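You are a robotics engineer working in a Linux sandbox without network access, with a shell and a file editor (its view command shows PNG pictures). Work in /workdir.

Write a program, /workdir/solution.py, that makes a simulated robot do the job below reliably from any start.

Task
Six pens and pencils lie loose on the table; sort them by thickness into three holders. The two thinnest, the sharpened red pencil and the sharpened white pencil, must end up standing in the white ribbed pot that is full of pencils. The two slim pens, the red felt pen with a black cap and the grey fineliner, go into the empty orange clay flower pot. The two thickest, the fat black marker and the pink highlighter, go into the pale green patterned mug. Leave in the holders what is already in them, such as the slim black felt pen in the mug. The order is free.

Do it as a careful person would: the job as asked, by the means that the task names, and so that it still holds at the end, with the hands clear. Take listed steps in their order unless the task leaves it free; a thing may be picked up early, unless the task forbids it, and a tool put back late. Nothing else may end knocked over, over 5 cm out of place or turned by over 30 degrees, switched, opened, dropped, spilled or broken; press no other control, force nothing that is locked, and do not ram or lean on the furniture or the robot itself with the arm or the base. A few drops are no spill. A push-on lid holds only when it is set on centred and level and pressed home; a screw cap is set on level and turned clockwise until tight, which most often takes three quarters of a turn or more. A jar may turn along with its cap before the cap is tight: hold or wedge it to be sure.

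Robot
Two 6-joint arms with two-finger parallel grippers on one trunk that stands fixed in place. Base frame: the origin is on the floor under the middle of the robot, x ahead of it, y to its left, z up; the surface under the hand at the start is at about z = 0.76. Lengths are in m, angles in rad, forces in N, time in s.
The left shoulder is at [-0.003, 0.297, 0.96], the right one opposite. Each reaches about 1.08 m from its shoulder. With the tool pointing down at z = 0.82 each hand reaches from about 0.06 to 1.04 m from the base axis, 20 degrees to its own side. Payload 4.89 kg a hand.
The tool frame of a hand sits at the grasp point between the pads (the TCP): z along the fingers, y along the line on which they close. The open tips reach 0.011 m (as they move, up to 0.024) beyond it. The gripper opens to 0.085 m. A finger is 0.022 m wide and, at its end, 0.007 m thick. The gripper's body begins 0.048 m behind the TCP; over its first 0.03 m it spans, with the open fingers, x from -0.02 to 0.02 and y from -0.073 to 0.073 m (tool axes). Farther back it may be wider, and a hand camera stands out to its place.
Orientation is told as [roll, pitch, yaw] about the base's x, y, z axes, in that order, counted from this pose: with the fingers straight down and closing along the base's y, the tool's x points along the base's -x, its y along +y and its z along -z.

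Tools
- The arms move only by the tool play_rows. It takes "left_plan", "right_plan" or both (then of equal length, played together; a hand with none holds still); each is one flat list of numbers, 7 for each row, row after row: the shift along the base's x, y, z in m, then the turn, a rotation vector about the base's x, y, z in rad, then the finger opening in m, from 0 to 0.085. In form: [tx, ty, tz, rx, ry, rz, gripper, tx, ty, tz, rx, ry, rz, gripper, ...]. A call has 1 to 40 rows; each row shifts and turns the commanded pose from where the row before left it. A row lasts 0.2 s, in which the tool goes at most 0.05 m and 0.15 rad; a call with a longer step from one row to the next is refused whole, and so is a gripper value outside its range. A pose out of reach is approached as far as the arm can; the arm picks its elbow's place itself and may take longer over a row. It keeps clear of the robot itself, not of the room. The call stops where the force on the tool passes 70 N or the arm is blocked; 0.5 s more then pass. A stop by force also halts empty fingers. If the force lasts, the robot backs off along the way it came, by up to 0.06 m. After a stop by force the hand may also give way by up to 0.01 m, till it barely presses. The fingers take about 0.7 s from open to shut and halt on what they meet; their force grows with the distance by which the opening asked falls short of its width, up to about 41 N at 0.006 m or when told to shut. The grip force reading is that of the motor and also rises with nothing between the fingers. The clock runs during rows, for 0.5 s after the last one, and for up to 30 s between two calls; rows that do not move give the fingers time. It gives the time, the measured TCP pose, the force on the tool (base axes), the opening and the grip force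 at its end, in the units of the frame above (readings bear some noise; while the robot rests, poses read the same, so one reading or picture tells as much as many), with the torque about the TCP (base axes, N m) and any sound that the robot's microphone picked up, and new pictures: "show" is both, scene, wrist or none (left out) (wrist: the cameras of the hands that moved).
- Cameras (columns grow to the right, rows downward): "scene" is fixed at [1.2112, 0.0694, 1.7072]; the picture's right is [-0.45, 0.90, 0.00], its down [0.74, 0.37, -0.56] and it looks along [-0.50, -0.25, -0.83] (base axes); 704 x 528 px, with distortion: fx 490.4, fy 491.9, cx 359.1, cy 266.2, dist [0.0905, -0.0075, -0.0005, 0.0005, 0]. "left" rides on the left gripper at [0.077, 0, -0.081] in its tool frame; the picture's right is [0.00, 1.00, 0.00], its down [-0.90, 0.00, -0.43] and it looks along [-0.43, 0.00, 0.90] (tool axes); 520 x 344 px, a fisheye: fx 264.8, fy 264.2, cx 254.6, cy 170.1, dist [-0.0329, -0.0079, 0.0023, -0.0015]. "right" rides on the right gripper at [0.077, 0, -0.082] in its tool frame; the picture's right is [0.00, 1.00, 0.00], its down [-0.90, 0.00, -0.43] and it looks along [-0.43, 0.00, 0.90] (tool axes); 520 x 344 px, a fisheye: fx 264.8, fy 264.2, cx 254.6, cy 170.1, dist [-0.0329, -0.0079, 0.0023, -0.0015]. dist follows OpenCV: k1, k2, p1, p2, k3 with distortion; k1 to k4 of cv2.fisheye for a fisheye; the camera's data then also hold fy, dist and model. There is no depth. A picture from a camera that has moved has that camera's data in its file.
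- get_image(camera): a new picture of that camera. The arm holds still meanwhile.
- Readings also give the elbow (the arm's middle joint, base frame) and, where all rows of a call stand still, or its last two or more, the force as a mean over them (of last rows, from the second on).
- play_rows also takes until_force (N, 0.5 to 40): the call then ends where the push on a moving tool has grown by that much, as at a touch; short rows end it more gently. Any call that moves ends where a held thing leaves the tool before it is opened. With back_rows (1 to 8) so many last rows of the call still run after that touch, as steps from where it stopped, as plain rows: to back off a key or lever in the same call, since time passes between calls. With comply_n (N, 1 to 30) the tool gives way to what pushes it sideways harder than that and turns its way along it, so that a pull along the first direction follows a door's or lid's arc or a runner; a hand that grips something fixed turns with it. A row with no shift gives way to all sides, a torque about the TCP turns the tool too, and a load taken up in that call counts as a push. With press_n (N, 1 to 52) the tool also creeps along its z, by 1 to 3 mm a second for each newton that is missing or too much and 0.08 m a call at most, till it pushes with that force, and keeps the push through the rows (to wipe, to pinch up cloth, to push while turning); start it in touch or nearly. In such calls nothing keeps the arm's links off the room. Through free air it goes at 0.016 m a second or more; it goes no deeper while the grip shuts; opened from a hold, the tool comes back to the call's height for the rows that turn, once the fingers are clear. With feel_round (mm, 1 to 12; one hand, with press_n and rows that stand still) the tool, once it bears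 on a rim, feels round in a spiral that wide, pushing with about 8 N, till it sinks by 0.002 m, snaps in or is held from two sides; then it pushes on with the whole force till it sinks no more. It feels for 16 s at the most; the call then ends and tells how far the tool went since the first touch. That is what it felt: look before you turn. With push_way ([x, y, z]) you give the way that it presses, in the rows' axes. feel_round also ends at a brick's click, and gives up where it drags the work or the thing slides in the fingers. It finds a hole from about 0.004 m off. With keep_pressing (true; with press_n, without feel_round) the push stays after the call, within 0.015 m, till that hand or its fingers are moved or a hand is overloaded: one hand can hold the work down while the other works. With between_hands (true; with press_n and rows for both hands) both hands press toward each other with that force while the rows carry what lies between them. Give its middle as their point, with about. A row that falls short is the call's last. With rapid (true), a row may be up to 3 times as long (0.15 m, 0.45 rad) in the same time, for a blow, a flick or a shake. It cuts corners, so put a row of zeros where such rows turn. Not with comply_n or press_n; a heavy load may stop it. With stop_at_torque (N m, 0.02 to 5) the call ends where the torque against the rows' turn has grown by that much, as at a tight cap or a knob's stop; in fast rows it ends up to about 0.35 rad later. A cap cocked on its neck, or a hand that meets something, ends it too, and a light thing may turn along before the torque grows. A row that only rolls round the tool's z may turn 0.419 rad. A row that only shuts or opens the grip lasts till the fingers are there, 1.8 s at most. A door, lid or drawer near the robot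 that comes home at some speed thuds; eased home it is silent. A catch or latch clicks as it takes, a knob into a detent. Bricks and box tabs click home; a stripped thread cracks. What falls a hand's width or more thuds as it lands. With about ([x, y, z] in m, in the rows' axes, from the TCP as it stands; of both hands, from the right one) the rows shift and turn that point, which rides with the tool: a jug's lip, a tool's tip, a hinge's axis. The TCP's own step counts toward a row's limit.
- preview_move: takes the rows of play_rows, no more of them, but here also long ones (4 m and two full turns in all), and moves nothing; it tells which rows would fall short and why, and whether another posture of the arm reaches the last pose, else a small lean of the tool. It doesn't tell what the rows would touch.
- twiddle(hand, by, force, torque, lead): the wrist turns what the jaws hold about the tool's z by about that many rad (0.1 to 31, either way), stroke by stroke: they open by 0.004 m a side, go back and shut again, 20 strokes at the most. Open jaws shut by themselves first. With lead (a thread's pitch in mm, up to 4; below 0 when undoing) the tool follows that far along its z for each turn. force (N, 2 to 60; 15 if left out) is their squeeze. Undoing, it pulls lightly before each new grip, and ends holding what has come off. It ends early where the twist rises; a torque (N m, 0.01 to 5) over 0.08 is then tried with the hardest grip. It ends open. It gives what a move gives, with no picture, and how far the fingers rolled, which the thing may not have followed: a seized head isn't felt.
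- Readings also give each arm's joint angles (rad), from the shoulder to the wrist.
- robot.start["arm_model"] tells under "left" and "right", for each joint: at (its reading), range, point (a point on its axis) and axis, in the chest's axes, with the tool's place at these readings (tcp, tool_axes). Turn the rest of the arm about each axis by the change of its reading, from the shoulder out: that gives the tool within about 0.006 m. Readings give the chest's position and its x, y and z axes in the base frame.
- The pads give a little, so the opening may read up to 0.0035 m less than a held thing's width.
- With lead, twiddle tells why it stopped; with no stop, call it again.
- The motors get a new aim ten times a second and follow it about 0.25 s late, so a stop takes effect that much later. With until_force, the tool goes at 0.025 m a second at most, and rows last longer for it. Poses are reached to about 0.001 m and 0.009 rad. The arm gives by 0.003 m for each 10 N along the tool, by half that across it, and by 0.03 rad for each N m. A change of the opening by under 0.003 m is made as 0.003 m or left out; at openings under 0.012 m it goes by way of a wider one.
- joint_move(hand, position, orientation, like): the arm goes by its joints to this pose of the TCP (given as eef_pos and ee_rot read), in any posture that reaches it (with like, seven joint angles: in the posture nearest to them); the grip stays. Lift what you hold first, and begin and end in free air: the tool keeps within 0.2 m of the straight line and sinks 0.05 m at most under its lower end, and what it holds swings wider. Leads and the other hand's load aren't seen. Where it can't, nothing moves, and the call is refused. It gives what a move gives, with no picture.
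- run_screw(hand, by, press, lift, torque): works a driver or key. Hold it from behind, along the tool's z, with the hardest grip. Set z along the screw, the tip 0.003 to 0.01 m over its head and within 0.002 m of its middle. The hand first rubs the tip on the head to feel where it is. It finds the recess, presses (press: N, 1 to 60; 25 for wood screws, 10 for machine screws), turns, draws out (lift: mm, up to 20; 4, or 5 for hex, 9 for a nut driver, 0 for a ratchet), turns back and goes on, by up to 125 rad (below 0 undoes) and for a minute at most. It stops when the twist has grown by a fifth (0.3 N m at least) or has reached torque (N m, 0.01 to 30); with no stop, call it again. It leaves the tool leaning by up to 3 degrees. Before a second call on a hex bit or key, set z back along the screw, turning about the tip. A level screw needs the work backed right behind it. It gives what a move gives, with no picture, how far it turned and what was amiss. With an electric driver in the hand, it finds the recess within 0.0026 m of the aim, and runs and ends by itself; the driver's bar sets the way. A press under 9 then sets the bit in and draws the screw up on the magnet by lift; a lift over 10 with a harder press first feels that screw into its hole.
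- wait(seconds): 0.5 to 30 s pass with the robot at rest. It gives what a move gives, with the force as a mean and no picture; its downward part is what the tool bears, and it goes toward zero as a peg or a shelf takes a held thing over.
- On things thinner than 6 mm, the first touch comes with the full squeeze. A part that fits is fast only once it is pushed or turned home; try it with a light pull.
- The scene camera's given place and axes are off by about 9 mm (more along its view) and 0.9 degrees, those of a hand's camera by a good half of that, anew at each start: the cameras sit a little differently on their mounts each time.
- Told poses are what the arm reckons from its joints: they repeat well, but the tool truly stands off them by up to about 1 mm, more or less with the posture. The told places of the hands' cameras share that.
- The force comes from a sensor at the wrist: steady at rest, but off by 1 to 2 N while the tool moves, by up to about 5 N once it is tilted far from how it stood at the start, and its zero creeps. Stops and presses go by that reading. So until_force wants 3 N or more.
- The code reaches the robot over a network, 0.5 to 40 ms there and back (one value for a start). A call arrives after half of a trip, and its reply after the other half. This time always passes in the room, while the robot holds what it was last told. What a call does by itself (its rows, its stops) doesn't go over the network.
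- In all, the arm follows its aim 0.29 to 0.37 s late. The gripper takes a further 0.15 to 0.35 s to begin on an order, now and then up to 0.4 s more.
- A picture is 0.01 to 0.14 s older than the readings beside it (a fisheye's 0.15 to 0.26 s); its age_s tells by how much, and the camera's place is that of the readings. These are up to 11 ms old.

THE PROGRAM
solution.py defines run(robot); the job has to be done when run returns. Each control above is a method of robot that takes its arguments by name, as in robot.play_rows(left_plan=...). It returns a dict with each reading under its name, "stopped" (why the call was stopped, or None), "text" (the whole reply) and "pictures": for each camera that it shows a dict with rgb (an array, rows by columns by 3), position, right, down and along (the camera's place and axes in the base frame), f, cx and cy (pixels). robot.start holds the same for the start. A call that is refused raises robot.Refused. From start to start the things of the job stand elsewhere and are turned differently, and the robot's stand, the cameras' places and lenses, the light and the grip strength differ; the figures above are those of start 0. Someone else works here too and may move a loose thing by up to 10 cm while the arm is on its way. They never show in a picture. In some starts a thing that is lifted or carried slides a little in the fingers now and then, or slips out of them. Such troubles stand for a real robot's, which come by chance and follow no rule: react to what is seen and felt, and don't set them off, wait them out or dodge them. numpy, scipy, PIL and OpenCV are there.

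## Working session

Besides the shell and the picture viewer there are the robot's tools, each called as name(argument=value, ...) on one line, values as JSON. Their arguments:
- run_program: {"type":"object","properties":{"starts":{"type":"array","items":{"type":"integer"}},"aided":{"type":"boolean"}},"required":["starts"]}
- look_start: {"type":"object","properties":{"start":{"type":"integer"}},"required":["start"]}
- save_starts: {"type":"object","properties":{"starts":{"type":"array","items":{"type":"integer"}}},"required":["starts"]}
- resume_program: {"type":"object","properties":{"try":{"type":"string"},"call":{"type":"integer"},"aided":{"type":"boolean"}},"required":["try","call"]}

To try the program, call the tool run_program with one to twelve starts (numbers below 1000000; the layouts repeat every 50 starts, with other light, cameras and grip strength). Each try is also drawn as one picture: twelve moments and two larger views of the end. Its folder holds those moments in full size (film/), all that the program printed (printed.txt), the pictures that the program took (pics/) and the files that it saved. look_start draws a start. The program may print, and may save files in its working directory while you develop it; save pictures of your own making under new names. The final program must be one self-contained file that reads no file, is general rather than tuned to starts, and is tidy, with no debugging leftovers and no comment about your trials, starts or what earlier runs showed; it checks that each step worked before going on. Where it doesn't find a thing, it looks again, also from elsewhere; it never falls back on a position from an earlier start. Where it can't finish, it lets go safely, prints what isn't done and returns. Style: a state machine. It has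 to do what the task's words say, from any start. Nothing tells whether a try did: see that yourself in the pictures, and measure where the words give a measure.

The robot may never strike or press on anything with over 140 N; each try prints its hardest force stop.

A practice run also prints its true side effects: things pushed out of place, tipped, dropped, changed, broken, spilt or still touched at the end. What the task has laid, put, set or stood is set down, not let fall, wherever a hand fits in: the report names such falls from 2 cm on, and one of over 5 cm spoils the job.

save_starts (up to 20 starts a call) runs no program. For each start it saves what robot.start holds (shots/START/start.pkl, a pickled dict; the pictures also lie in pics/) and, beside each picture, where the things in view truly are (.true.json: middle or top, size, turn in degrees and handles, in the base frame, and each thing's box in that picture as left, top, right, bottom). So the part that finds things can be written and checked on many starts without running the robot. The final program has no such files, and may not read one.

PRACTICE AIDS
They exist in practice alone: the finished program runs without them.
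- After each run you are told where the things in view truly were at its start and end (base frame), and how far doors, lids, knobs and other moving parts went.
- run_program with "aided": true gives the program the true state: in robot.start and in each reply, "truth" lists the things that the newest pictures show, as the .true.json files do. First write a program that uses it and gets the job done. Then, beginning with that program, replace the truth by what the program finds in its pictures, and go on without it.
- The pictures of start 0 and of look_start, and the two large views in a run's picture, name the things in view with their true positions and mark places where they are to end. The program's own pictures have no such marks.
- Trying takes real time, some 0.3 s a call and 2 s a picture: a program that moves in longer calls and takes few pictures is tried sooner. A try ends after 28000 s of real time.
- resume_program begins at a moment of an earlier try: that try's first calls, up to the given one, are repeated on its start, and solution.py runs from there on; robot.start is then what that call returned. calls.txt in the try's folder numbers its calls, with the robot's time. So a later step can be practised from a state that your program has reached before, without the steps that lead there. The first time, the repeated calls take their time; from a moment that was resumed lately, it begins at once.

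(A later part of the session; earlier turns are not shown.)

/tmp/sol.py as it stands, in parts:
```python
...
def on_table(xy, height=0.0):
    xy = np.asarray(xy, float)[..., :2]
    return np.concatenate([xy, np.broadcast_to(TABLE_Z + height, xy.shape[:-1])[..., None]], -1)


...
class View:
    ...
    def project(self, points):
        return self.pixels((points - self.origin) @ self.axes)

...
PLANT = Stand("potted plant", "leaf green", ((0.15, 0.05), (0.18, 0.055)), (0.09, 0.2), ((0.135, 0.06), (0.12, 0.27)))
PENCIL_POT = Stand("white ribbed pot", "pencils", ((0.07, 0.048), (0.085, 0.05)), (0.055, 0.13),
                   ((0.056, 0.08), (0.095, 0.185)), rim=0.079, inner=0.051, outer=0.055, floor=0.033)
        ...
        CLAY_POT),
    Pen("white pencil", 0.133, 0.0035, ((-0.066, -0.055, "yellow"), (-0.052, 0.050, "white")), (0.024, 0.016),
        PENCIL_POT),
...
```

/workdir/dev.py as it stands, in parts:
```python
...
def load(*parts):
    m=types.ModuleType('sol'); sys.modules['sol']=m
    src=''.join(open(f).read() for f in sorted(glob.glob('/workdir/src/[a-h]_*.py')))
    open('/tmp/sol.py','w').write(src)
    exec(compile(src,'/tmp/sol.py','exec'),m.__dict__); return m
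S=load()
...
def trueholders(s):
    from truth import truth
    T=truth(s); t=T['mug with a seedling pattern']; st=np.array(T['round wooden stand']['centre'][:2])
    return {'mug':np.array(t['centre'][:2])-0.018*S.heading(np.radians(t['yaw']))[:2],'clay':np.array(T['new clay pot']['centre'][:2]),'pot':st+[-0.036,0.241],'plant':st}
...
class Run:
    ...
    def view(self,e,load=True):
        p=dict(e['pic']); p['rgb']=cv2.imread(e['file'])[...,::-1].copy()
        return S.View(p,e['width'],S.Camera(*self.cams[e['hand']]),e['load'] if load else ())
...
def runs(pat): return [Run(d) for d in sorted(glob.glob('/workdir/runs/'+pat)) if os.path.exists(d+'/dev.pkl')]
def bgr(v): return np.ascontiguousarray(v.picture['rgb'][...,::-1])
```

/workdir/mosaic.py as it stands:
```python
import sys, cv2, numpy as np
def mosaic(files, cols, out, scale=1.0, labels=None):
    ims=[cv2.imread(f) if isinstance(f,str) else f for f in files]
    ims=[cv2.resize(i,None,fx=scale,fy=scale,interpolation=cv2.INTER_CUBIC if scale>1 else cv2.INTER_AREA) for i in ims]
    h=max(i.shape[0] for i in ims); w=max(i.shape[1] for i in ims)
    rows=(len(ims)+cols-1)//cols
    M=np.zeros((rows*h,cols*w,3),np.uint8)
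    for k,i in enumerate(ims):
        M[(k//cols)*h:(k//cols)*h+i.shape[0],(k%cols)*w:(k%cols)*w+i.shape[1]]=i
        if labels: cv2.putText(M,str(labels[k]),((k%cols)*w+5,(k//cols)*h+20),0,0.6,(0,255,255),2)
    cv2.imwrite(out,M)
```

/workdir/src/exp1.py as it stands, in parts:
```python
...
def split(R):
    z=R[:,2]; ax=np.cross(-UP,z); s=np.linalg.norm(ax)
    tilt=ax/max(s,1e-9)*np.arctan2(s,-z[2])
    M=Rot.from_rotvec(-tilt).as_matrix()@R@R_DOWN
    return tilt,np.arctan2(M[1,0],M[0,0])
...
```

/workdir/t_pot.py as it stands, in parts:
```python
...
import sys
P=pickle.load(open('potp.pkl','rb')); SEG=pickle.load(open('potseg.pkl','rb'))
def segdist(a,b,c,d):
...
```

```bash
cd /workdir; cat > t_x.py <<'E'
from dev import *
SEG=pickle.load(open('potseg.pkl','rb'))
R=runs('009_start5')[0]; L=[e for e in R.looks if e['state']=='choose' and e['pen']=='white pencil'][:5]; V=[R.view(e) for e in L]; o=S.on_table(trueholders(5)['pot'])
print(L[0]['stands']['white ribbed pot']-o[:2],[e for e in R.looks if e['state']=='aim' and e['pen']=='white pencil'][0]['stands']['white ribbed pot']-o[:2])
ims=[]
for v in [V[i] for i in (1,2,3,4)]:
    c=v.project(o+[0,0.025,0.07]); im=cv2.resize(cv2.getRectSubPix(bgr(v),(170,170),(float(c[0]),float(c[1]))),None,fx=4,fy=4,interpolation=cv2.INTER_CUBIC)
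    im=(255*(im/255)**0.5).astype(np.uint8); f=lambda p:((v.project(o+p)-c+85)*4-0.5).astype(np.int32)
    for k,(a,b) in SEG.items():
        if a[1]+b[1]>0.005:
            for s in np.linspace(0,1,11): cv2.circle(im,tuple(map(int,f(a+s*(b-a)))),4 if s==0.5 else 2 if s>0 else 5,(0,255,0) if s else (0,0,255),-1 if s else 1)
            cv2.putText(im,k.split()[-2][:5],tuple(map(int,f(b))),0,.45,(255,0,0),1)
    ims.append(im)
mosaic(ims,2,'v/x.png',1)
E
python t_x.py
```

```text
[ 0.     -0.0005] [0.0015 0.    ]
```

```bash
cd /workdir; ls; wc -l src/*; cat build.sh; cat src/a_base.py src/b_arm.py
```

```text
build.sh
cams.pkl
dev.py
mosaic.py
mounts.pkl
pics
potfit.py
potgeo.py
potp.pkl
potseg.pkl
potseg2.pkl
r3.py
runs
shots
solution.py
src
start0
t_cal.py
t_col.py
t_h.py
t_held.py
t_pen.py
t_plan.py
t_pot.py
t_rim.py
t_stand.py
t_x.py
t_y.py
t_z.py
truth.py
v
   96 src/a_base.py
  226 src/b_arm.py
  168 src/c_view.py
   64 src/collect.py
  313 src/d_things.py
   50 src/e_contents.py
   89 src/exp1.py
  171 src/f_plans.py
   52 src/g_held.py
  280 src/h_job.py
   48 src/kin0.py
   53 src/z_dev.py
 1610 total
#!/bin/bash
cd /workdir; cat src/[a-h]_*.py > solution.py
[ "$1" = dev ] && cat src/z_dev.py >> solution.py
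python -c "import ast;ast.parse(open('solution.py').read())" && wc -l solution.py
"""Sort six loose pens and pencils into three holders.

Each pen is pinched near one end with the hand leaning along it, so that a quarter turn of the
wrist stands it upright. It is then lowered along a free line in its holder until it touches the
floor, and let go. Everything is found in the pictures; run() steps through the states of Job.
"""
from collections import Counter
from dataclasses import dataclass, field, replace
from itertools import product

import cv2
import numpy as np
from scipy import ndimage
from scipy.optimize import least_squares
from scipy.spatial.transform import Rotation

TABLE_Z = 0.76
UP = np.array([0.0, 0.0, 1.0])
FINGERS_DOWN = np.diag([-1.0, 1.0, -1.0])
SIDE = {"left": 1.0, "right": -1.0}
OTHER = {"left": "right", "right": "left"}
WIDE_OPEN = 0.085


# ---------------------------------------------------------------------------------- geometry

def unit(v):
    v = np.asarray(v, float)
    return v / np.maximum(np.linalg.norm(v, axis=-1, keepdims=True), 1e-12)


def dot(a, b):
    return np.sum(a * b, axis=-1)


def wrap(angle):
    return (angle + np.pi) % (2 * np.pi) - np.pi


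def ramp(value, low, high):
    """0 at low, 1 at high, linear in between; low may lie above high."""
    return np.clip((value - low) / (high - low), 0.0, 1.0)


def heading(angle):
    angle = np.asarray(angle, float)
    return np.stack([np.cos(angle), np.sin(angle), np.zeros_like(angle)], -1)


def leaning(azimuth, tilt):
    """Unit vector that is tilted from straight up toward an azimuth."""
    tilt = np.asarray(tilt, float)[..., None]
    return heading(azimuth) * np.sin(tilt) + UP * np.cos(tilt)


def on_table(xy, height=0.0):
    xy = np.asarray(xy, float)[..., :2]
    return np.concatenate([xy, np.broadcast_to(TABLE_Z + height, xy.shape[:-1])[..., None]], -1)


def grid(xs, ys):
    return np.stack(np.meshgrid(xs, ys, indexing="ij"), -1)


@dataclass
class Pose:
    """Place and axes of a tool; both may carry a leading dimension of several poses."""
    p: np.ndarray
    R: np.ndarray

    @staticmethod
    def of(position, euler):
        return Pose(np.array(position, float), Rotation.from_euler("xyz", euler).as_matrix() @ FINGERS_DOWN)

    @staticmethod
    def stack(poses):
        return Pose(np.array([q.p for q in poses]), np.array([q.R for q in poses]))

    def __getitem__(self, index):
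        return Pose(self.p[index], self.R[index])

    def shifted(self, by):
        p = self.p + by
        return Pose(p, np.broadcast_to(self.R, p.shape[:-1] + (3, 3)))

    def carry(self, points):
        """Points of the tool frame, in the base frame."""
        return self.p[..., None, :] + points @ np.swapaxes(self.R, -1, -2)

    def tilt_and_twist(self):
        axis = np.cross(-UP, self.R[:, 2])
        tilt = unit(axis) * np.arctan2(np.linalg.norm(axis), -self.R[2, 2])
        level = Rotation.from_rotvec(-tilt).as_matrix() @ self.R @ FINGERS_DOWN
        return tilt, np.arctan2(level[1, 0], level[0, 0])


# ---------------------------------------------------------------------------------- the arms

FINGERTIP_CORNER = np.array([-0.011, 0.0, 0.024])
LENS = np.array([0.077, 0.0, -0.081])
LENS_AXES = np.array([[0.0, 1.0, 0.0], [-0.902, 0.0, -0.431], [-0.431, 0.0, 0.902]]).T


def hand_balls(opening):
    """The hand as balls in the tool frame: rows of x, y, z and radius."""
    half = opening / 2
    finger = [(x, half + 0.005, z, 0.005) for x in (-0.007, 0.007) for z in (0.019, 0.008)]
    finger += [(x, half + 0.009, z, 0.008) for x in (-0.005, 0.005) for z in (0.004, -0.008)]
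    finger += [(0.0, half + 0.012, -0.024, 0.015), (0.0, half + 0.026, -0.036, 0.014),
               (0.0, 0.6 * half + 0.037, -0.056, 0.016), (0.0, 0.056, -0.080, 0.018),
               (0.0, 0.5 * half + 0.010, -0.056, 0.020), (0.0, 0.042, -0.098, 0.024)]
    finger = np.array(finger)
    body = [(0.0, 0.0, z, 0.041) for z in (-0.108, -0.14, -0.175, -0.21)]
    camera = [(0.084, 0.0, -0.094, 0.028), (0.052, 0.0, -0.112, 0.022)]
    return np.vstack([finger, finger * [1, -1, 1, 1], body, camera])


class Arm:
    """Closed-form kinematics of one arm, in the posture family that it starts in."""

    def __init__(self, model, chest):
        joints = [0, 1, 3, 4, 5, 6]
        points = np.array(model["point"])[joints] + chest
        axes = np.array(model["axis"])[joints]
        tool = Pose(np.array(model["tcp"]) + chest, np.array(model["tool_axes"]).T)
        normal, along = axes[1], tool.R[:, 2]

        def in_plane(v):
            return np.linalg.norm(v - normal * (v @ normal))

        self.limits = np.array(model["range"])[joints]
        self.base = points[0]
        self.upper, self.fore = in_plane(points[2] - points[1]), in_plane(points[3] - points[2])
        self.hand = (tool.p - points[4]) @ along
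        wrist = tool.p - self.hand * along
        self.offset, self.link = (wrist - self.base) @ normal, in_plane(wrist - points[3])
        self.signs = np.sign([axes[0] @ UP, 1.0, axes[2] @ normal, axes[3] @ normal,
                              axes[4] @ np.cross(along, normal), axes[5] @ along])
        self.zero = np.zeros(6)
        self.zero = np.array(model["at"])[joints] - self.solve(Pose.stack([tool]))[0][0]

    def solve(self, poses):
        """For each pose: joint angles, the slack to the nearest limit (rad) and balls round the links."""
        along = poses.R[:, :, 2]
        wrist = poses.p - self.hand * along
        out = wrist - self.base
        swing = np.arctan2(out[:, 1], out[:, 0])
        swing -= np.arcsin(np.clip(self.offset / np.hypot(out[:, 0], out[:, 1]), -1, 1))
        ahead = heading(swing)
        normal = np.cross(UP, ahead)
        link = unit(np.cross(along, normal))
        knuckle = wrist - self.link * link
        fore_end = knuckle - self.offset * normal
        reach, rise = dot(fore_end - self.base, ahead), fore_end[:, 2] - self.base[2]
        bend = (reach ** 2 + rise ** 2 - self.upper ** 2 - self.fore ** 2) / (2 * self.upper * self.fore)
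        elbow = np.arccos(np.clip(bend, -1, 1))
        shoulder = np.arctan2(reach, rise) - np.arctan2(self.fore * np.sin(elbow),
                                                        self.upper + self.fore * np.cos(elbow))
        pitch = np.arctan2(-link[:, 2], dot(link, ahead))
        sideways = np.arcsin(np.clip(dot(along, normal), -1, 1))
        roll = np.arctan2(dot(poses.R[:, :, 1], link), -dot(poses.R[:, :, 0], link))
        angles = self.zero + self.signs * np.stack(
            [swing, shoulder, elbow, pitch - shoulder - elbow, sideways, roll], 1)
        slack = np.minimum(angles - self.limits[:, 0], self.limits[:, 1] - angles).min(1)
        slack = np.minimum.reduce([slack, elbow - 0.22, 1.25 - np.abs(sideways)])
        elbow_at = self.base + self.upper * leaning(swing, shoulder)
        centres = [wrist, wrist - 0.03 * along, (wrist + knuckle) / 2, knuckle, knuckle - 0.03 * link,
                   (knuckle + fore_end) / 2]
        centres += [fore_end + share * (elbow_at - fore_end) for share in (0.0, 0.2, 0.4, 0.7, 1.0)]
        return angles, slack, np.stack(centres, 1)

    def line(self, start, end, shares):
        """Poses along a straight move; the hand twists the way round that its last joint allows."""
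        (tilt0, twist0), (tilt1, twist1) = start.tilt_and_twist(), end.tilt_and_twist()
        change = np.diff(self.solve(Pose.stack([start, end]))[0], axis=0)[0] * self.signs
        twist = change[0] - change[5]
        twist += wrap(twist1 - twist0 - twist)
        s = np.asarray(shares)[:, None]
        turn = Rotation.from_rotvec(tilt0 + s * (tilt1 - tilt0)) * Rotation.from_rotvec((twist0 + s * twist) * UP)
        return Pose(start.p + s * (end.p - start.p), turn.as_matrix() @ FINGERS_DOWN)

    def steps(self, start, end, stride, turn=0.14):
        """The same line cut into steps of at most that length and turn, the start included."""
        probe = self.line(start, end, np.linspace(0, 1, 9))
        count = max(np.linalg.norm(end.p - start.p) / stride,
                    8 * np.linalg.norm(turns_between(probe), axis=1).max() / turn)
        return self.line(start, end, np.linspace(0, 1, int(count) + 2))


def turns_between(poses):
    return Rotation.from_matrix(poses.R[1:] @ np.swapaxes(poses.R[:-1], 1, 2)).as_rotvec()


LINK_RADIUS = 0.055
NO_LOAD = np.zeros((0, 4))


def column_gap(points, radii, columns):
    """Gap of balls to the nearest of some upright cylinders, given as x, y, radius and top."""
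    gap = np.full(points.shape[:-1], 1.0)
    for x, y, radius, top in columns:
        side, above = np.hypot(points[..., 0] - x, points[..., 1] - y) - radius, points[..., 2] - top
        outside = np.hypot(np.maximum(side, 0), np.maximum(above, 0))
        gap = np.minimum(gap, outside + np.minimum(np.maximum(side, above), 0) - radii)
    return gap


class Blocked(Exception):
    """A move has no free way, or did not arrive."""


class Body:
    """Moves the robot and keeps its latest readings."""

    def __init__(self, robot):
        self.robot = robot
        self.reading = robot.start
        chest = np.array(robot.start["chest position"])
        self.arms = {hand: Arm(robot.start["arm_model"][hand], chest) for hand in SIDE}
        self.opening = {hand: WIDE_OPEN for hand in SIDE}
        self.load = {hand: NO_LOAD for hand in SIDE}
        self.own_columns = [(*arm.base[:2], 0.09, arm.base[2] + 0.07) for arm in self.arms.values()]
        self.own_columns.append((chest[0], chest[1], 0.06, 2.0))

    def pose(self, hand):
        return Pose.of(self.reading[hand + "_eef_pos"], self.reading[hand + "_ee_rot"])

    def width(self, hand):
        return self.reading[hand + "_width"]

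    def balls(self, hand, poses, opening=None, load=None):
        """Centres and radii of hand, load and links at the poses, and the joints' slack."""
        opening = self.width(hand) if opening is None else opening
        shape = np.vstack([hand_balls(opening), self.load[hand] if load is None else load])
        _, slack, links = self.arms[hand].solve(poses)
        centres = np.concatenate([poses.carry(shape[:, :3]), links], 1)
        return centres, np.r_[shape[:, 3], np.full(links.shape[1], LINK_RADIUS)], slack

    def clearance(self, hand, poses, columns, opening=None, load=None, table=True):
        """The smallest gap to the room at each pose; -1 where the arm does not reach it."""
        centres, radii, slack = self.balls(hand, poses, opening, load)
        gap = column_gap(centres, radii, columns).min(1)
        gap = np.minimum(gap, column_gap(centres[:, :-4], radii[:-4], self.own_columns).min(1))
        if table:
            gap = np.minimum(gap, (centres[..., 2] - radii).min(1) - TABLE_Z)
        return np.where(slack > 0.015, gap, -1.0)

    def gap_to_other_arm(self, hand, poses):
        centres, radii, _ = self.balls(hand, poses)
        others, other_radii, _ = self.balls(OTHER[hand], Pose.stack([self.pose(OTHER[hand])]))
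        apart = np.linalg.norm(centres[:, ::3, None] - others[0, ::2], axis=-1)
        return (apart - radii[::3, None] - other_radii[::2]).min((1, 2)) - 0.04

    def route(self, hand, goal, columns):
        """Corners of the shortest of a few ways to the goal that stays clear; None if there is none."""
        arm, start = self.arms[hand], self.pose(hand)
        ends = self.clearance(hand, Pose.stack([start, goal]), columns)
        if ends[1] < -0.5:
            return None
        home = arm.base + 0.45 * unit((start.p + goal.p) / 2 * [1, 1, 0] - arm.base * [1, 1, 0])
        ways = [[goal]]
        for rise in (0.0, 0.05, 0.1, 0.16, 0.24):
            level = max(start.p[2], goal.p[2]) + rise
            first, last = (q.shifted(UP * (level - q.p[2])) for q in (start, goal))
            inner = [Pose(np.r_[home[:2], level], q.R) for q in (start, goal)]
            ways += [[first, goal], [last, goal], [first, last, goal], [inner[1], goal], [inner[0], goal],
                     [first, inner[1], last, goal], [first, *inner, last, goal], [*inner, goal]]
        ways.sort(key=lambda way: sum(np.linalg.norm(b.p - a.p) + 0.02 for a, b in zip([start] + way, way)))
        for margin, way in product((0.04, 0.015), ways):
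            legs = [arm.steps(a, b, 0.025, 0.1) for a, b in zip([start] + way, way)]
            poses = Pose(np.concatenate([leg.p for leg in legs]), np.concatenate([leg.R for leg in legs]))
            gone = np.cumsum(np.r_[0, np.linalg.norm(np.diff(poses.p, axis=0), axis=1)])
            wanted = np.minimum.reduce([np.full(len(gone), margin), ends[0] - 0.003 + 0.3 * gone,
                                        ends[1] - 0.003 + 0.3 * (gone[-1] - gone)])
            if (self.clearance(hand, poses, columns) >= wanted).all() \
                    and (self.gap_to_other_arm(hand, poses[1:]) > 0).all():
                return way
        return None

    def rows(self, hand, way, stride):
        legs = [self.arms[hand].steps(a, b, stride) for a, b in zip(way, way[1:])]
        return np.vstack([np.c_[np.diff(leg.p, axis=0), turns_between(leg)] for leg in legs])

    def play(self, hand, rows, **options):
        """Plays rows of shifts and turns; tells whether all of them ran."""
        rows = np.c_[rows, np.full(len(rows), self.opening[hand])]
        for part in np.array_split(rows, -(-len(rows) // 40)):
            self.reading = self.robot.play_rows(**{hand + "_plan": part.ravel().tolist()}, **options)
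            if self.reading["stopped"]:
                return False
        return True

    def move(self, hand, way, stride=0.045):
        """Goes through the poses and comes to rest at the last one."""
        ran = self.play(hand, np.vstack([self.rows(hand, [self.pose(hand)] + way, stride), np.zeros((1, 6))]))
        here = self.pose(hand)
        turn = np.linalg.norm(turns_between(Pose.stack([here, way[-1]])))
        if not ran or np.linalg.norm(here.p - way[-1].p) > 0.012 or turn > 0.08:
            raise Blocked(self.reading["stopped"] or "the arm fell short")

    def travel(self, hand, goal, columns, stride=0.045):
        way = self.route(hand, goal, columns)
        if way is None:
            raise Blocked("no free way")
        self.move(hand, way, stride)

    def feel(self, hand, target, way, past):
        """Creeps along a direction to a pose, and a little past it, until the tool meets something.

        Gives how far short of the pose it was stopped, or None if it met nothing.
        """
        near, end = target.shifted(-0.006 * way), target.shifted(past * way)
        rows = np.vstack([self.rows(hand, [self.pose(hand), near], 0.005), self.rows(hand, [near, end], 0.0015)])
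        if self.play(hand, rows, until_force=3.0):
            return None
        return (target.p - self.pose(hand).p) @ way

    def set_fingers(self, hand, opening):
        self.opening[hand] = float(np.clip(opening, 0.0, WIDE_OPEN))
        self.play(hand, np.zeros((1, 6)))
```

```bash
cd /workdir; cat src/c_view.py src/d_things.py
```

```text
# ---------------------------------------------------------------------------------- pictures

@dataclass
class Camera:
    """What is learnt about a hand camera: its error on the mount, and the table's tint in it."""
    mount: np.ndarray = field(default_factory=lambda: np.zeros(6))
    tint: np.ndarray = field(default_factory=lambda: np.zeros(2))


class View:
    """One picture of a hand camera, with the geometry to look things up in it."""

    def __init__(self, picture, opening, camera, load=()):
        self.rgb = np.asarray(picture["rgb"], np.float32)
        self.picture, self.opening, self.load = picture, opening, load
        self.focal = np.array([picture["f"], picture["fy"]])
        self.centre = np.array([picture["cx"], picture["cy"]])
        self.dist = np.asarray(picture["dist"], float)
        self.remount(camera.mount)
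        self.usable = self.unobstructed(camera.mount)
        red, green, blue = np.moveaxis(np.log(cv2.GaussianBlur(self.rgb, (0, 0), 0.6) + 8), 2, 0)
        rows, cols = self.usable.shape
        spots = self.ground(grid(np.arange(0, cols, 4), np.arange(0, rows, 4)).swapaxes(0, 1))
        table = (self.usable[::4, ::4] > 0) & (np.abs(spots[..., :2] - [0.7, 0.0]) < [0.5, 0.8]).all(-1)
        level = np.percentile(green[::4, ::4][table] if table.sum() > 200 else green, 65)
        self.table_pixels = self.rgb[::4, ::4][table & (np.abs(green[::4, ::4] - level) < 0.25)]
        # Log brightness, red over green and blue over green, each counted from the table's.
        self.shades = np.stack([green - level, red - green - camera.tint[0], blue - green - camera.tint[1]],
                               -1).astype(np.float32)

    def remount(self, mount):
        told = np.stack([self.picture[axis] for axis in ("right", "down", "along")], 1)
        self.origin = np.asarray(self.picture["position"]) + told @ mount[:3]
        self.axes = told @ Rotation.from_rotvec(mount[3:]).as_matrix()

    def fisheye_radius(self, angle):
        return angle * np.polyval([*self.dist[3::-1], 1.0], angle ** 2)

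    def pixels(self, local):
        """Pixels of points given in the camera's own axes; far outside for those out of its sight."""
        off = np.hypot(local[..., 0], local[..., 1])
        angle = np.arctan2(off, local[..., 2])
        flat = local[..., :2] * (self.fisheye_radius(angle) / np.maximum(off, 1e-9))[..., None]
        return np.where((angle < 1.35)[..., None], flat * self.focal + self.centre, -1e4)

    def project(self, points):
        return self.pixels((points - self.origin) @ self.axes)

    def rays(self, pixels):
        """Directions in the base frame that a hand camera sees at these pixels."""
        flat = (pixels - self.centre) / self.focal
        angles = np.linspace(0, 1.35, 300)
        angle = np.interp(np.linalg.norm(flat, axis=-1), self.fisheye_radius(angles), angles)[..., None]
        return np.concatenate([unit(flat) * np.sin(angle), np.cos(angle)], -1) @ self.axes.T

    def ground(self, pixels, height=0.0):
        rays = self.rays(pixels)
        return self.origin + rays * ((TABLE_Z + height - self.origin[2]) / np.minimum(rays[..., 2:], -1e-3))

    def unobstructed(self, mount):
        """1 for pixels that show the room; 0 for the lens's dark corners, the fingers and their load."""
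        rows, cols = self.rgb.shape[:2]
        v, u = np.mgrid[:rows, :cols]
        mask = ((np.hypot(u - self.centre[0], v - self.centre[1]) < self.focal[0]) & (v < 0.9 * rows))
        mask = mask.astype(np.uint8)
        half = self.opening / 2
        tip = 0.024 - 0.013 * (self.opening / WIDE_OPEN) ** 2
        sections = [(tip + 0.002, half - 0.001, half + 0.016), (tip - 0.04, half - 0.001, half + 0.022),
                    (tip - 0.052, half - 0.004, half + 0.042), (-0.075, 0.5 * half - 0.004, 0.085)]
        solids = [[(x, side * y, z) for z, *ys in pair for y in ys for x in (-0.015, 0.015)]
                  for side, pair in product((-1, 1), zip(sections, sections[1:]))]
        solids += [[ball[:3] + (ball[3] + 0.003) * step for step in np.r_[np.eye(3), -np.eye(3)]]
                   for ball in self.load]
        turn = Rotation.from_rotvec(mount[3:]).as_matrix()
        for corners in solids:
            outline = self.pixels(((np.array(corners) - LENS) @ LENS_AXES - mount[:3]) @ turn)
            cv2.fillConvexPoly(mask, cv2.convexHull(outline[outline[:, 0] > -1e3].astype(np.int32)), 0)
        return mask.astype(np.float32)

    def sample(self, image, points):
        """Values of a layer of this picture where the points are seen; 0 outside it."""
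        pixels = self.project(points).astype(np.float32).reshape(-1, 2)
        padded = np.resize(pixels, (-(-len(pixels) // 1024), 1024, 2))
        values = cv2.remap(image, padded, None, cv2.INTER_LINEAR).reshape(-1, *image.shape[2:])
        return values[:len(pixels)].reshape(points.shape[:-1] + image.shape[2:])

    def frames(self, points):
        """Which points fall inside the picture, whatever hides them."""
        return (np.abs(self.project(points) - self.centre) < self.centre - 3).all(-1)

    def sees(self, points, columns=()):
        """Which points are in the picture and not hidden by one of the upright cylinders."""
        seen = self.sample(self.usable, points) > 0.99
        ray = self.origin - points
        for x, y, radius, top in columns:
            to_axis = np.array([x, y]) - points[..., :2]
            share = dot(to_axis, ray[..., :2]) / np.maximum(dot(ray[..., :2], ray[..., :2]), 1e-9)
            share = np.clip(share, 0.0, np.clip((top - points[..., 2]) / ray[..., 2], 0.0, 1.0))
            seen &= np.linalg.norm(to_axis - share[..., None] * ray[..., :2], axis=-1) > radius
        return seen

    def footprint(self, points):
        """About how many metres of the table one pixel covers at these points."""
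        ray = points - self.origin
        length = np.linalg.norm(ray, axis=-1)
        return length / self.focal[0] / np.sqrt(np.abs(ray[..., 2]) / length)


def match_table_marks(views, cell=0.0015, patch=10, search=11):
    """Finds marks on the table in pairs of views: rows of both views' numbers and both pixels."""
    origins = np.array([view.origin[:2] for view in views])
    low, high = origins.min(0) - 0.25, origins.max(0) + 0.35
    points = on_table(grid(np.arange(low[0], high[0], cell), np.arange(low[1], high[1], cell)))
    maps = []
    for view in views:
        grey = view.sample(view.rgb.mean(2), points)
        sharp = view.sees(points) & (view.footprint(points) < 2.2 * cell)
        inner = cv2.erode(sharp.astype(np.uint8), np.ones((2 * (patch + search) + 3,) * 2, np.uint8),
                          borderValue=0)
        maps.append((cv2.GaussianBlur(grey, (0, 0), 1.0) - cv2.GaussianBlur(grey, (0, 0), 8.0), inner))
    found = []
    for a, b in product(range(len(views)), repeat=2):
        if a >= b:
            continue
        marks = cv2.goodFeaturesToTrack(np.clip(maps[a][0], -25, 25), 120, 0.01, 12,
                                        mask=maps[a][1] & maps[b][1], blockSize=9)
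        for j, i in [] if marks is None else marks[:, 0].astype(int):
            wide = patch + search
            fit = cv2.matchTemplate(maps[b][0][i - wide:i + wide + 1, j - wide:j + wide + 1],
                                    maps[a][0][i - patch:i + patch + 1, j - patch:j + patch + 1],
                                    cv2.TM_CCOEFF_NORMED)
            r, c = np.unravel_index(fit.argmax(), fit.shape)
            if fit[r, c] > 0.7 and 0 < min(r, c) and max(r, c) < 2 * search:
                shift = np.array([r + peak_offset(fit[r - 1:r + 2, c]), c + peak_offset(fit[r, c - 1:c + 2])])
                other = points[i, j] + np.r_[(shift - search) * cell, 0.0]
                found.append([a, b, *views[a].project(points[i, j]), *views[b].project(other)])
    return np.array(found).reshape(-1, 6)


def peak_offset(three):
    return 0.5 * (three[0] - three[2]) / min(three[0] - 2 * three[1] + three[2], -1e-9)


def calibrate(views):
    """Finds the shift and turn of a camera on its mount that make its views of the table agree."""
    pairs = match_table_marks(views)
    spread = np.array([0.004] * 3 + [0.007] * 3)

    def misfit(scaled):
        spots = np.zeros((2, len(pairs), 2))
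        for number, view in enumerate(views):
            view.remount(scaled * spread)
            for side in (0, 1):
                rows = pairs[:, side] == number
                spots[side, rows] = view.ground(pairs[rows, 2 + 2 * side:4 + 2 * side])[:, :2]
        return (spots[0] - spots[1]).ravel()

    scaled = np.zeros(6)
    for noise in (0.003, 0.0008):
        def residuals(x):
            error = misfit(x) / noise
            return np.r_[0.5 * np.sign(error) * np.sqrt(np.log1p(error ** 2)), x]
        scaled = least_squares(residuals, scaled).x
    table = np.concatenate([view.table_pixels for view in views])
    table = np.log(table[table.max(1) <= max(250, np.percentile(table.max(1), 5))] + 8)
    return Camera(scaled * spread, np.median(table[:, ::2] - table[:, 1:2], axis=0))


# ---------------------------------------------------------------------------------- the things

def colour(name, shades):
    """How far, from 0 to 1, table-relative shades look like a named colour."""
    light, red, blue = np.moveaxis(shades, -1, 0)
    neutral = ramp(np.abs(red + 0.06), 0.35, 0.18) * ramp(np.abs(blue - 0.08), 0.22, 0.1)
    purple = blue / np.maximum(red, 0.1)
    if name == "pink":
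        return ramp(red, 0.3, 0.6) * ramp(purple, 0.35, 0.5)
    if name == "red":
        return ramp(red, 0.3, 0.6) * ramp(purple, 0.45, 0.3) * ramp(purple, -0.2, -0.02)
    if name == "black":
        return ramp(light, -0.65, -1.05) * neutral
    if name == "grey":
        return ramp(light, -0.25, -0.5) * ramp(light, -1.5, -1.15) * neutral
    if name == "white":
        return ramp(light, -0.4, -0.2) * ramp(blue - red, -0.04, 0.05) * ramp(blue - red, 0.45, 0.3)
    if name == "yellow":
        return ramp(blue, -0.12, -0.35) * ramp(light, -0.55, -0.3) * ramp(red, 0.45, 0.3)
    if name == "clay":
        return ramp(red, 0.3, 0.5) * ramp(blue, -0.05, -0.2)
    if name == "pale green":
        shaded = ramp(light, -0.05, -0.2) * ramp(light, -1.4, -1.0)
        return shaded * ramp(red + blue, -0.03, -0.08) * ramp(np.abs(blue - 0.04), 0.15, 0.08)
    if name == "leaf green":
        return ramp(red, -0.12, -0.22) * ramp(red, -0.9, -0.6) * ramp(blue, -0.1, -0.25) * ramp(light, -0.3, -0.6)
    if name == "pencils":
        olive = ramp(blue, -0.1, -0.25) * ramp(red, 0.15, 0.05) * ramp(light, -0.4, -0.7)
        return ramp(light, -0.5, -0.9) * ramp(red, 0.25, 0.1) * ramp(cv2.blur(olive, (35, 35)), 0.01, 0.06)
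    raise KeyError(name)


# Weights on the shades by which a colour stands out from the table; 1 is a clear difference.
DARKER = (-1.6, 0.0, 0.0)
CONTRAST = {"white": (4.5, 0.0, 4.5), "yellow": (0.0, 0.0, -5.0), "grey": (-2.5, 0.0, 0.0)}
FLOOR_HEIGHT = 0.007


@dataclass(frozen=True)
class Stand:
    """An upright thing on the table; a holder also has a rim. Heights count from the table."""
    name: str
    colour: str
    profile: tuple          # (height, radius) where it shows its colour
    body: tuple             # (radius, height) of the cylinder that hides what lies behind it
    outline: tuple          # (radius, height) of cylinders that hold it and all that sticks out of it
    rim: float = 0.0        # height of the opening
    inner: float = 0.0      # radii of the opening, of the rim's outside and of the flat floor
    outer: float = 0.0
    floor: float = 0.0

    @property
    def top(self):
        return max(height for _, height in self.outline)

    def room(self, height):
        """Inner radius at a height."""
        return np.interp(height, [FLOOR_HEIGHT, self.rim], [self.floor, self.inner])

    def wall_gap(self, offsets):
        """Distance to the wall, and to a handle wherever that may be, from points counted from its foot."""
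        radius, height = np.hypot(offsets[..., 0], offsets[..., 1]), offsets[..., 2]
        inward = self.room(height) - radius
        return np.minimum(*(np.hypot(np.maximum(np.maximum(inward, radius - wide), 0), np.maximum(height - high, 0))
                            for wide, high in ((self.outer, self.rim), self.outline[0])))

    def shows(self, xy, points, eye):
        """Which points in or over the holder are not hidden from the eye by its wall."""
        rise = np.maximum(TABLE_Z + self.rim - points[..., 2:], 0.0)
        crossing = points + (eye - points) * rise / np.maximum(eye[2] - points[..., 2:], 1e-3)
        return (rise[..., 0] == 0) | (np.linalg.norm(crossing[..., :2] - xy, axis=-1) < self.inner - 0.002)


PLANT = Stand("potted plant", "leaf green", ((0.15, 0.05), (0.18, 0.055)), (0.09, 0.2), ((0.135, 0.06), (0.12, 0.27)))
PENCIL_POT = Stand("white ribbed pot", "pencils", ((0.07, 0.048), (0.085, 0.05)), (0.055, 0.13),
                   ((0.056, 0.08), (0.095, 0.185)), rim=0.079, inner=0.051, outer=0.055, floor=0.033)
CLAY_POT = Stand("clay pot", "clay", ((0.015, 0.034), (0.055, 0.044), (0.095, 0.055)), (0.048, 0.1),
                 ((0.057, 0.1), (0.062, 0.13)), rim=0.099, inner=0.047, outer=0.0555, floor=0.025)
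MUG = Stand("mug", "pale green", ((0.06, 0.044), (0.085, 0.044), (0.098, 0.044)), (0.046, 0.1),
            ((0.084, 0.088), (0.06, 0.135)), rim=0.098, inner=0.040, outer=0.045, floor=0.030)


@dataclass(frozen=True)
class Pen:
    """A pen's axis points to its barrel's end, or to a pencil's point."""
    name: str
    length: float
    radius: float
    bands: tuple            # (from, to, colour), measured along the axis from the middle
    tails: tuple            # how far from the end to pinch: at the axis's far end, at its near end
    holder: Stand


PENS = (
    Pen("pink highlighter", 0.095, 0.0077, ((-0.047, 0.047, "pink"),), (0.012, 0.012), MUG),
    Pen("black marker", 0.127, 0.0072, ((-0.063, 0.063, "black"),), (0.02, 0.02), MUG),
    Pen("grey fineliner", 0.120, 0.0042, ((-0.060, 0.060, "grey"),), (0.018, 0.018), CLAY_POT),
    Pen("red felt pen", 0.121, 0.0045, ((-0.060, -0.027, "black"), (-0.024, 0.060, "red")), (0.018, 0.018),
        CLAY_POT),
    Pen("white pencil", 0.133, 0.0035, ((-0.066, -0.055, "yellow"), (-0.052, 0.050, "white")), (0.024, 0.016),
        PENCIL_POT),
    Pen("red pencil", 0.176, 0.0035, ((-0.068, 0.071, "red"),), (0.032, 0.03), PENCIL_POT),
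)


@dataclass
class Lying:
    """A pen on the table: its middle, the azimuth of its axis, and how well it matched (0 to 1)."""
    xy: np.ndarray
    azimuth: float
    score: float


# ---------------------------------------------------------------------------------- finding the stands

def stand_scores(stand, views, places):
    """For each place: how well the stand's colour fills its silhouette there and stops at its edge."""
    total, weight = np.zeros(len(places)), np.full(len(places), 1.0)
    for view in views:
        paint = cv2.blur(colour(stand.colour, view.shades).astype(np.float32), (3, 3))
        away = unit(on_table(places) * [1, 1, 0] - view.origin * [1, 1, 0])
        across = np.cross(UP, away)
        foot, (high, top) = stand.profile[0][1], stand.profile[-1]
        inside = [on_table(places, h) + k * r * across for h, r in stand.profile for k in (-0.7, 0.0, 0.7)]
        inside += [on_table(places, high) + k * top * away for k in (-0.7, 0.7)]
        outside = [on_table(places, h) + k * r * across for h, r in stand.profile for k in (-1.5, 1.5)]
        outside += [on_table(places, high) + 1.6 * top * away, on_table(places) - 1.6 * foot * away]
        inside, outside = np.array(inside), np.array(outside)
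        share = view.sees(inside).all(0) * np.minimum(1.0, (0.002 / view.footprint(inside[0])) ** 2)
        total += share * (view.sample(paint, inside).mean(0) - view.sample(paint, outside).mean(0))
        weight += share
    return total / weight


def rim_scores(holder, views, places):
    """For each place: the share of the holder's rim that shows there as an edge of the right kind."""
    spokes = heading(np.linspace(0, 2 * np.pi, 72, endpoint=False))
    middle = on_table(places, holder.rim)[:, None]
    total, count = np.zeros(len(places)), 20.0
    for view in views:
        def ring(radius):
            return view.sample(view.shades, middle + radius * spokes)
        seen = view.sees(middle + holder.outer * spokes)
        if not seen.any():
            continue
        step = max(0.002, 1.5 * view.footprint(middle[0, 0]))
        rise = ring(holder.inner + step) - ring(holder.inner - step)
        if holder is CLAY_POT:
            fall = ring(holder.outer - step) - ring(holder.outer + step)
            edge = (ramp(fall[..., 1], 0.0, 0.5) + ramp(rise[..., 0], 0.0, 0.4)) / 2
        else:
            edge = np.sqrt(ramp(rise[..., 0], 0.02, 0.4 if holder is MUG else 0.9))
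        total, count = total + (edge * seen).sum(1), count + seen.sum(1)
    return total / count


def fit_rim(holder, views, near, within=0.03):
    """The middle of the holder's rim close to a point, and how much of the rim is seen there."""
    for span, step in ((within, 0.002), (0.002, 0.0005)):
        offsets = np.arange(-span, span + step / 2, step)
        places = near + grid(offsets, offsets).reshape(-1, 2)
        scores = rim_scores(holder, views, places)
        near = places[scores.argmax()]
    return near, scores.max()


def find_stand(stand, views, taken, near=None):
    """The likeliest place of a stand, by its colour and its rim; on the whole table or near a point."""
    places = grid(np.arange(0.3, 1.2, 0.01), np.arange(-0.8, 0.8, 0.01)).reshape(-1, 2)
    if near is not None:
        places = places[np.linalg.norm(places - near, axis=1) < 0.15]
    for other, xy in taken.items():
        if other is not stand:
            places = places[np.linalg.norm(places - xy, axis=1) > other.body[0] + 0.035]
    scores, found = stand_scores(stand, views, places), []
    while len(found) < 5 and len(scores) and scores.max() > 0.05:
        guess = places[scores.argmax()]
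        xy, rim = fit_rim(stand, views, guess, 0.024) if stand.rim else (guess, 1.0)
        found.append((scores.max() * rim ** 2, *xy))
        scores = np.where(np.linalg.norm(places - guess, axis=1) < 0.06, 0.0, scores)
    return np.array(max(found)[1:]) if found else None


# ---------------------------------------------------------------------------------- finding the pens

def band_evidence(view, pen, name, middles, across):
    """How far the points lie on a stripe of this colour and of the pen's width."""
    blur = view.footprint(middles.reshape(-1, 3)[0])
    flank = pen.radius + 0.0015 + 1.2 * blur
    core = max(pen.radius - 0.0015 - blur, 0.0005)
    left, right, beyond_left, beyond_right = (view.sample(view.shades, middles + k * across)
                                              for k in (core, -core, flank, -flank))
    way = CONTRAST.get(name, DARKER)
    rise = np.minimum((left - beyond_left) @ way, (right - beyond_right) @ way)
    return np.clip(rise, 0, 1) * colour(name, (left + right) / 2)


def pen_scores(pen, views, blinds, xy, azimuth):
    """For each guess at a lying pen: how well all of its bands show, without running on past their ends."""
    along = heading(azimuth)
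    across = np.cross(UP, along)[:, None]

    def shown(stations, name):
        points = on_table(xy, pen.radius)[:, None] + stations[:, None] * along[:, None]
        total, weight, seen = 0.0, 1e-9, False
        for view in views:
            visible = view.sees(points, blinds)
            share = visible * view.footprint(points) ** -4 * 1e-12
            total, weight = total + share * band_evidence(view, pen, name, points, across), weight + share
            seen = seen | visible
        return np.where(seen, total / weight, 0.4)

    parts = []
    for start, end, name in pen.bands:
        evidence = shown(np.arange(start + 0.001, end, 0.003), name)
        parts += [part.mean(1) for part in np.array_split(evidence, int((end - start) / 0.04) + 1, axis=1)]
    score = 1 / np.mean(1 / (np.array(parts) + 0.02), 0)
    for end, way, name in ((pen.bands[0][0], -1, pen.bands[0][2]), (pen.bands[-1][1], 1, pen.bands[-1][2])):
        score = score * (1 - 0.5 * shown(end + way * np.arange(0.003, 0.016, 0.003), name).mean(1))
    return score


def fit_pen(pen, views, blinds, guess):
    """Refines a guess at a lying pen by a shrinking search on the sharpest views of it."""
    place = on_table(guess.xy)
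    ends = place + np.array([[-0.4], [0.0], [0.4]]) * pen.length * heading(guess.azimuth)
    views = sorted((v for v in views if v.sees(ends, blinds).any()), key=lambda v: v.footprint(place))[:3]
    if not views:
        return Lying(guess.xy, guess.azimuth, 0.0)
    moves = np.array(list(product(range(-2, 3), repeat=3)), float)
    for scale in (1.0, 0.5, 0.25):
        along = heading(guess.azimuth)[:2]
        xy = guess.xy + scale * (0.004 * moves[:, :1] * along + 0.0012 * moves[:, 1:2] * [-along[1], along[0]])
        azimuth = guess.azimuth + scale * 0.02 * moves[:, 2]
        scores = pen_scores(pen, views, blinds, xy, azimuth)
        best = scores > scores.max() - 0.01
        guess = Lying(xy[best].mean(0), azimuth[best].mean(), scores.max())
    return guess


class TableMap:
    """A box of the table seen from above, each spot taken from the view that shows it sharpest."""
    CELL = 0.002

    def __init__(self, views, blinds, low=(0.2, -0.85), high=(1.25, 0.85)):
        self.views, self.blinds, self.low = views, blinds, np.array(low)
        self.points = on_table(grid(*(np.arange(a, b, self.CELL) for a, b in zip(low, high))), 0.004)
        rows, cols = self.points.shape[:2]
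        coarse = self.points[::4, ::4]
        sharpness = np.array([ndimage.binary_erosion(view.sees(coarse, blinds), border_value=1)
                              / view.footprint(coarse) for view in views])
        best = np.where(sharpness.max(0) > 0, sharpness.argmax(0), -1).repeat(4, 0).repeat(4, 1)[:rows, :cols]
        self.shades = np.zeros((rows, cols, 3), np.float32)
        for number in np.unique(best[best >= 0]):
            self.shades[best == number] = views[number].sample(views[number].shades, self.points[best == number])
        self.seen = best >= 0
        if self.seen.any():
            self.shades = self.shades[tuple(ndimage.distance_transform_edt(~self.seen, return_indices=True)[1])]

    def at(self, layer, xy, outside=0.0):
        cells = ((xy - self.low) / self.CELL).astype(np.float32)
        return cv2.remap(layer, cells[..., 1], cells[..., 0], cv2.INTER_LINEAR, borderValue=outside)

    def stripes(self, name, radius):
        """Where the table has a narrow stripe of this colour."""
        size = 2 * int((radius + 0.004) / self.CELL) + 3
        shades = cv2.GaussianBlur(self.shades, (0, 0), max(radius - 0.0035, 0.0005) / self.CELL)
        standing_out = shades @ np.array(CONTRAST.get(name, DARKER), np.float32)
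        padded = np.pad(standing_out, size, mode="edge")
        ridge = cv2.morphologyEx(padded, cv2.MORPH_TOPHAT, np.ones((size, size), np.uint8))[size:-size, size:-size]
        return (colour(name, shades) * ramp(ridge, 0.15, 0.9) * np.where(self.seen, 1.0, 0.4)).astype(np.float32)

    def guesses(self, pen):
        """A few rough places of a pen: lines through its most telling colour, scored along its bands."""
        maps = {name: self.stripes(name, pen.radius) for _, _, name in pen.bands}
        start, end, name = pen.bands[0] if pen.bands[0][2] == "yellow" else pen.bands[-1]
        smooth = cv2.GaussianBlur(maps[name], (0, 0), 1.0)
        peaks = (smooth == cv2.dilate(smooth, np.ones((9, 9), np.uint8))) & (smooth > 0.12)
        seeds = self.points[peaks][np.argsort(-smooth[peaks])[:300], :2]
        azimuths, stations = np.radians(np.arange(0, 360, 2.0)), np.arange(-pen.length, pen.length, self.CELL)
        lines, shifts = heading(azimuths)[:, None, :2] * stations[:, None], np.arange(start, end, self.CELL)
        found = []
        for seed in seeds:
            fit = 1.0
            for a, b, band in pen.bands:
                sums = np.cumsum(self.at(maps[band], seed + lines), 1)
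                first, last = (np.searchsorted(stations[:-1], edge - shifts) for edge in (a, b))
                fit = fit * (sums[:, last] - sums[:, first]) / (last - first)
            i, k = np.unravel_index(fit.argmax(), fit.shape)
            found.append(Lying(seed - shifts[k] * heading(azimuths[i])[:2], azimuths[i], fit[i, k]))
        distinct = []
        for guess in sorted(found, key=lambda g: -g.score):
            if guess.score > 0.05 and all(np.linalg.norm(guess.xy - g.xy) > 0.03 for g in distinct):
                distinct.append(guess)
        return distinct[:8]

    def find(self, pen, hints=()):
        """Matches of a lying pen, best first."""
        fits = [fit_pen(pen, self.views, self.blinds, guess) for guess in [*hints, *self.guesses(pen)]]
        return sorted(fits, key=lambda fit: -fit.score)

    def free_space(self, pen=None, lying=None):
        """A layer with the distance to the nearest dark or coloured thing, this pen left out."""
        light, red, blue = np.moveaxis(self.shades, -1, 0)
        thing = self.seen & ((light < -0.55) | (np.abs(red) > 0.3) | (np.abs(blue) > 0.3))
        if pen is not None:
            offsets, along = self.points[..., :2] - lying.xy, heading(lying.azimuth)[:2]
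            nearest = np.clip(offsets @ along, -pen.length / 2, pen.length / 2)[..., None] * along
            thing &= np.linalg.norm(offsets - nearest, axis=-1) > pen.radius + 0.008
        thing = cv2.morphologyEx(thing.astype(np.uint8), cv2.MORPH_OPEN, np.ones((2, 2), np.uint8))
        return np.minimum(cv2.distanceTransform(1 - thing, cv2.DIST_L2, 5) * self.CELL, 1.0)
```

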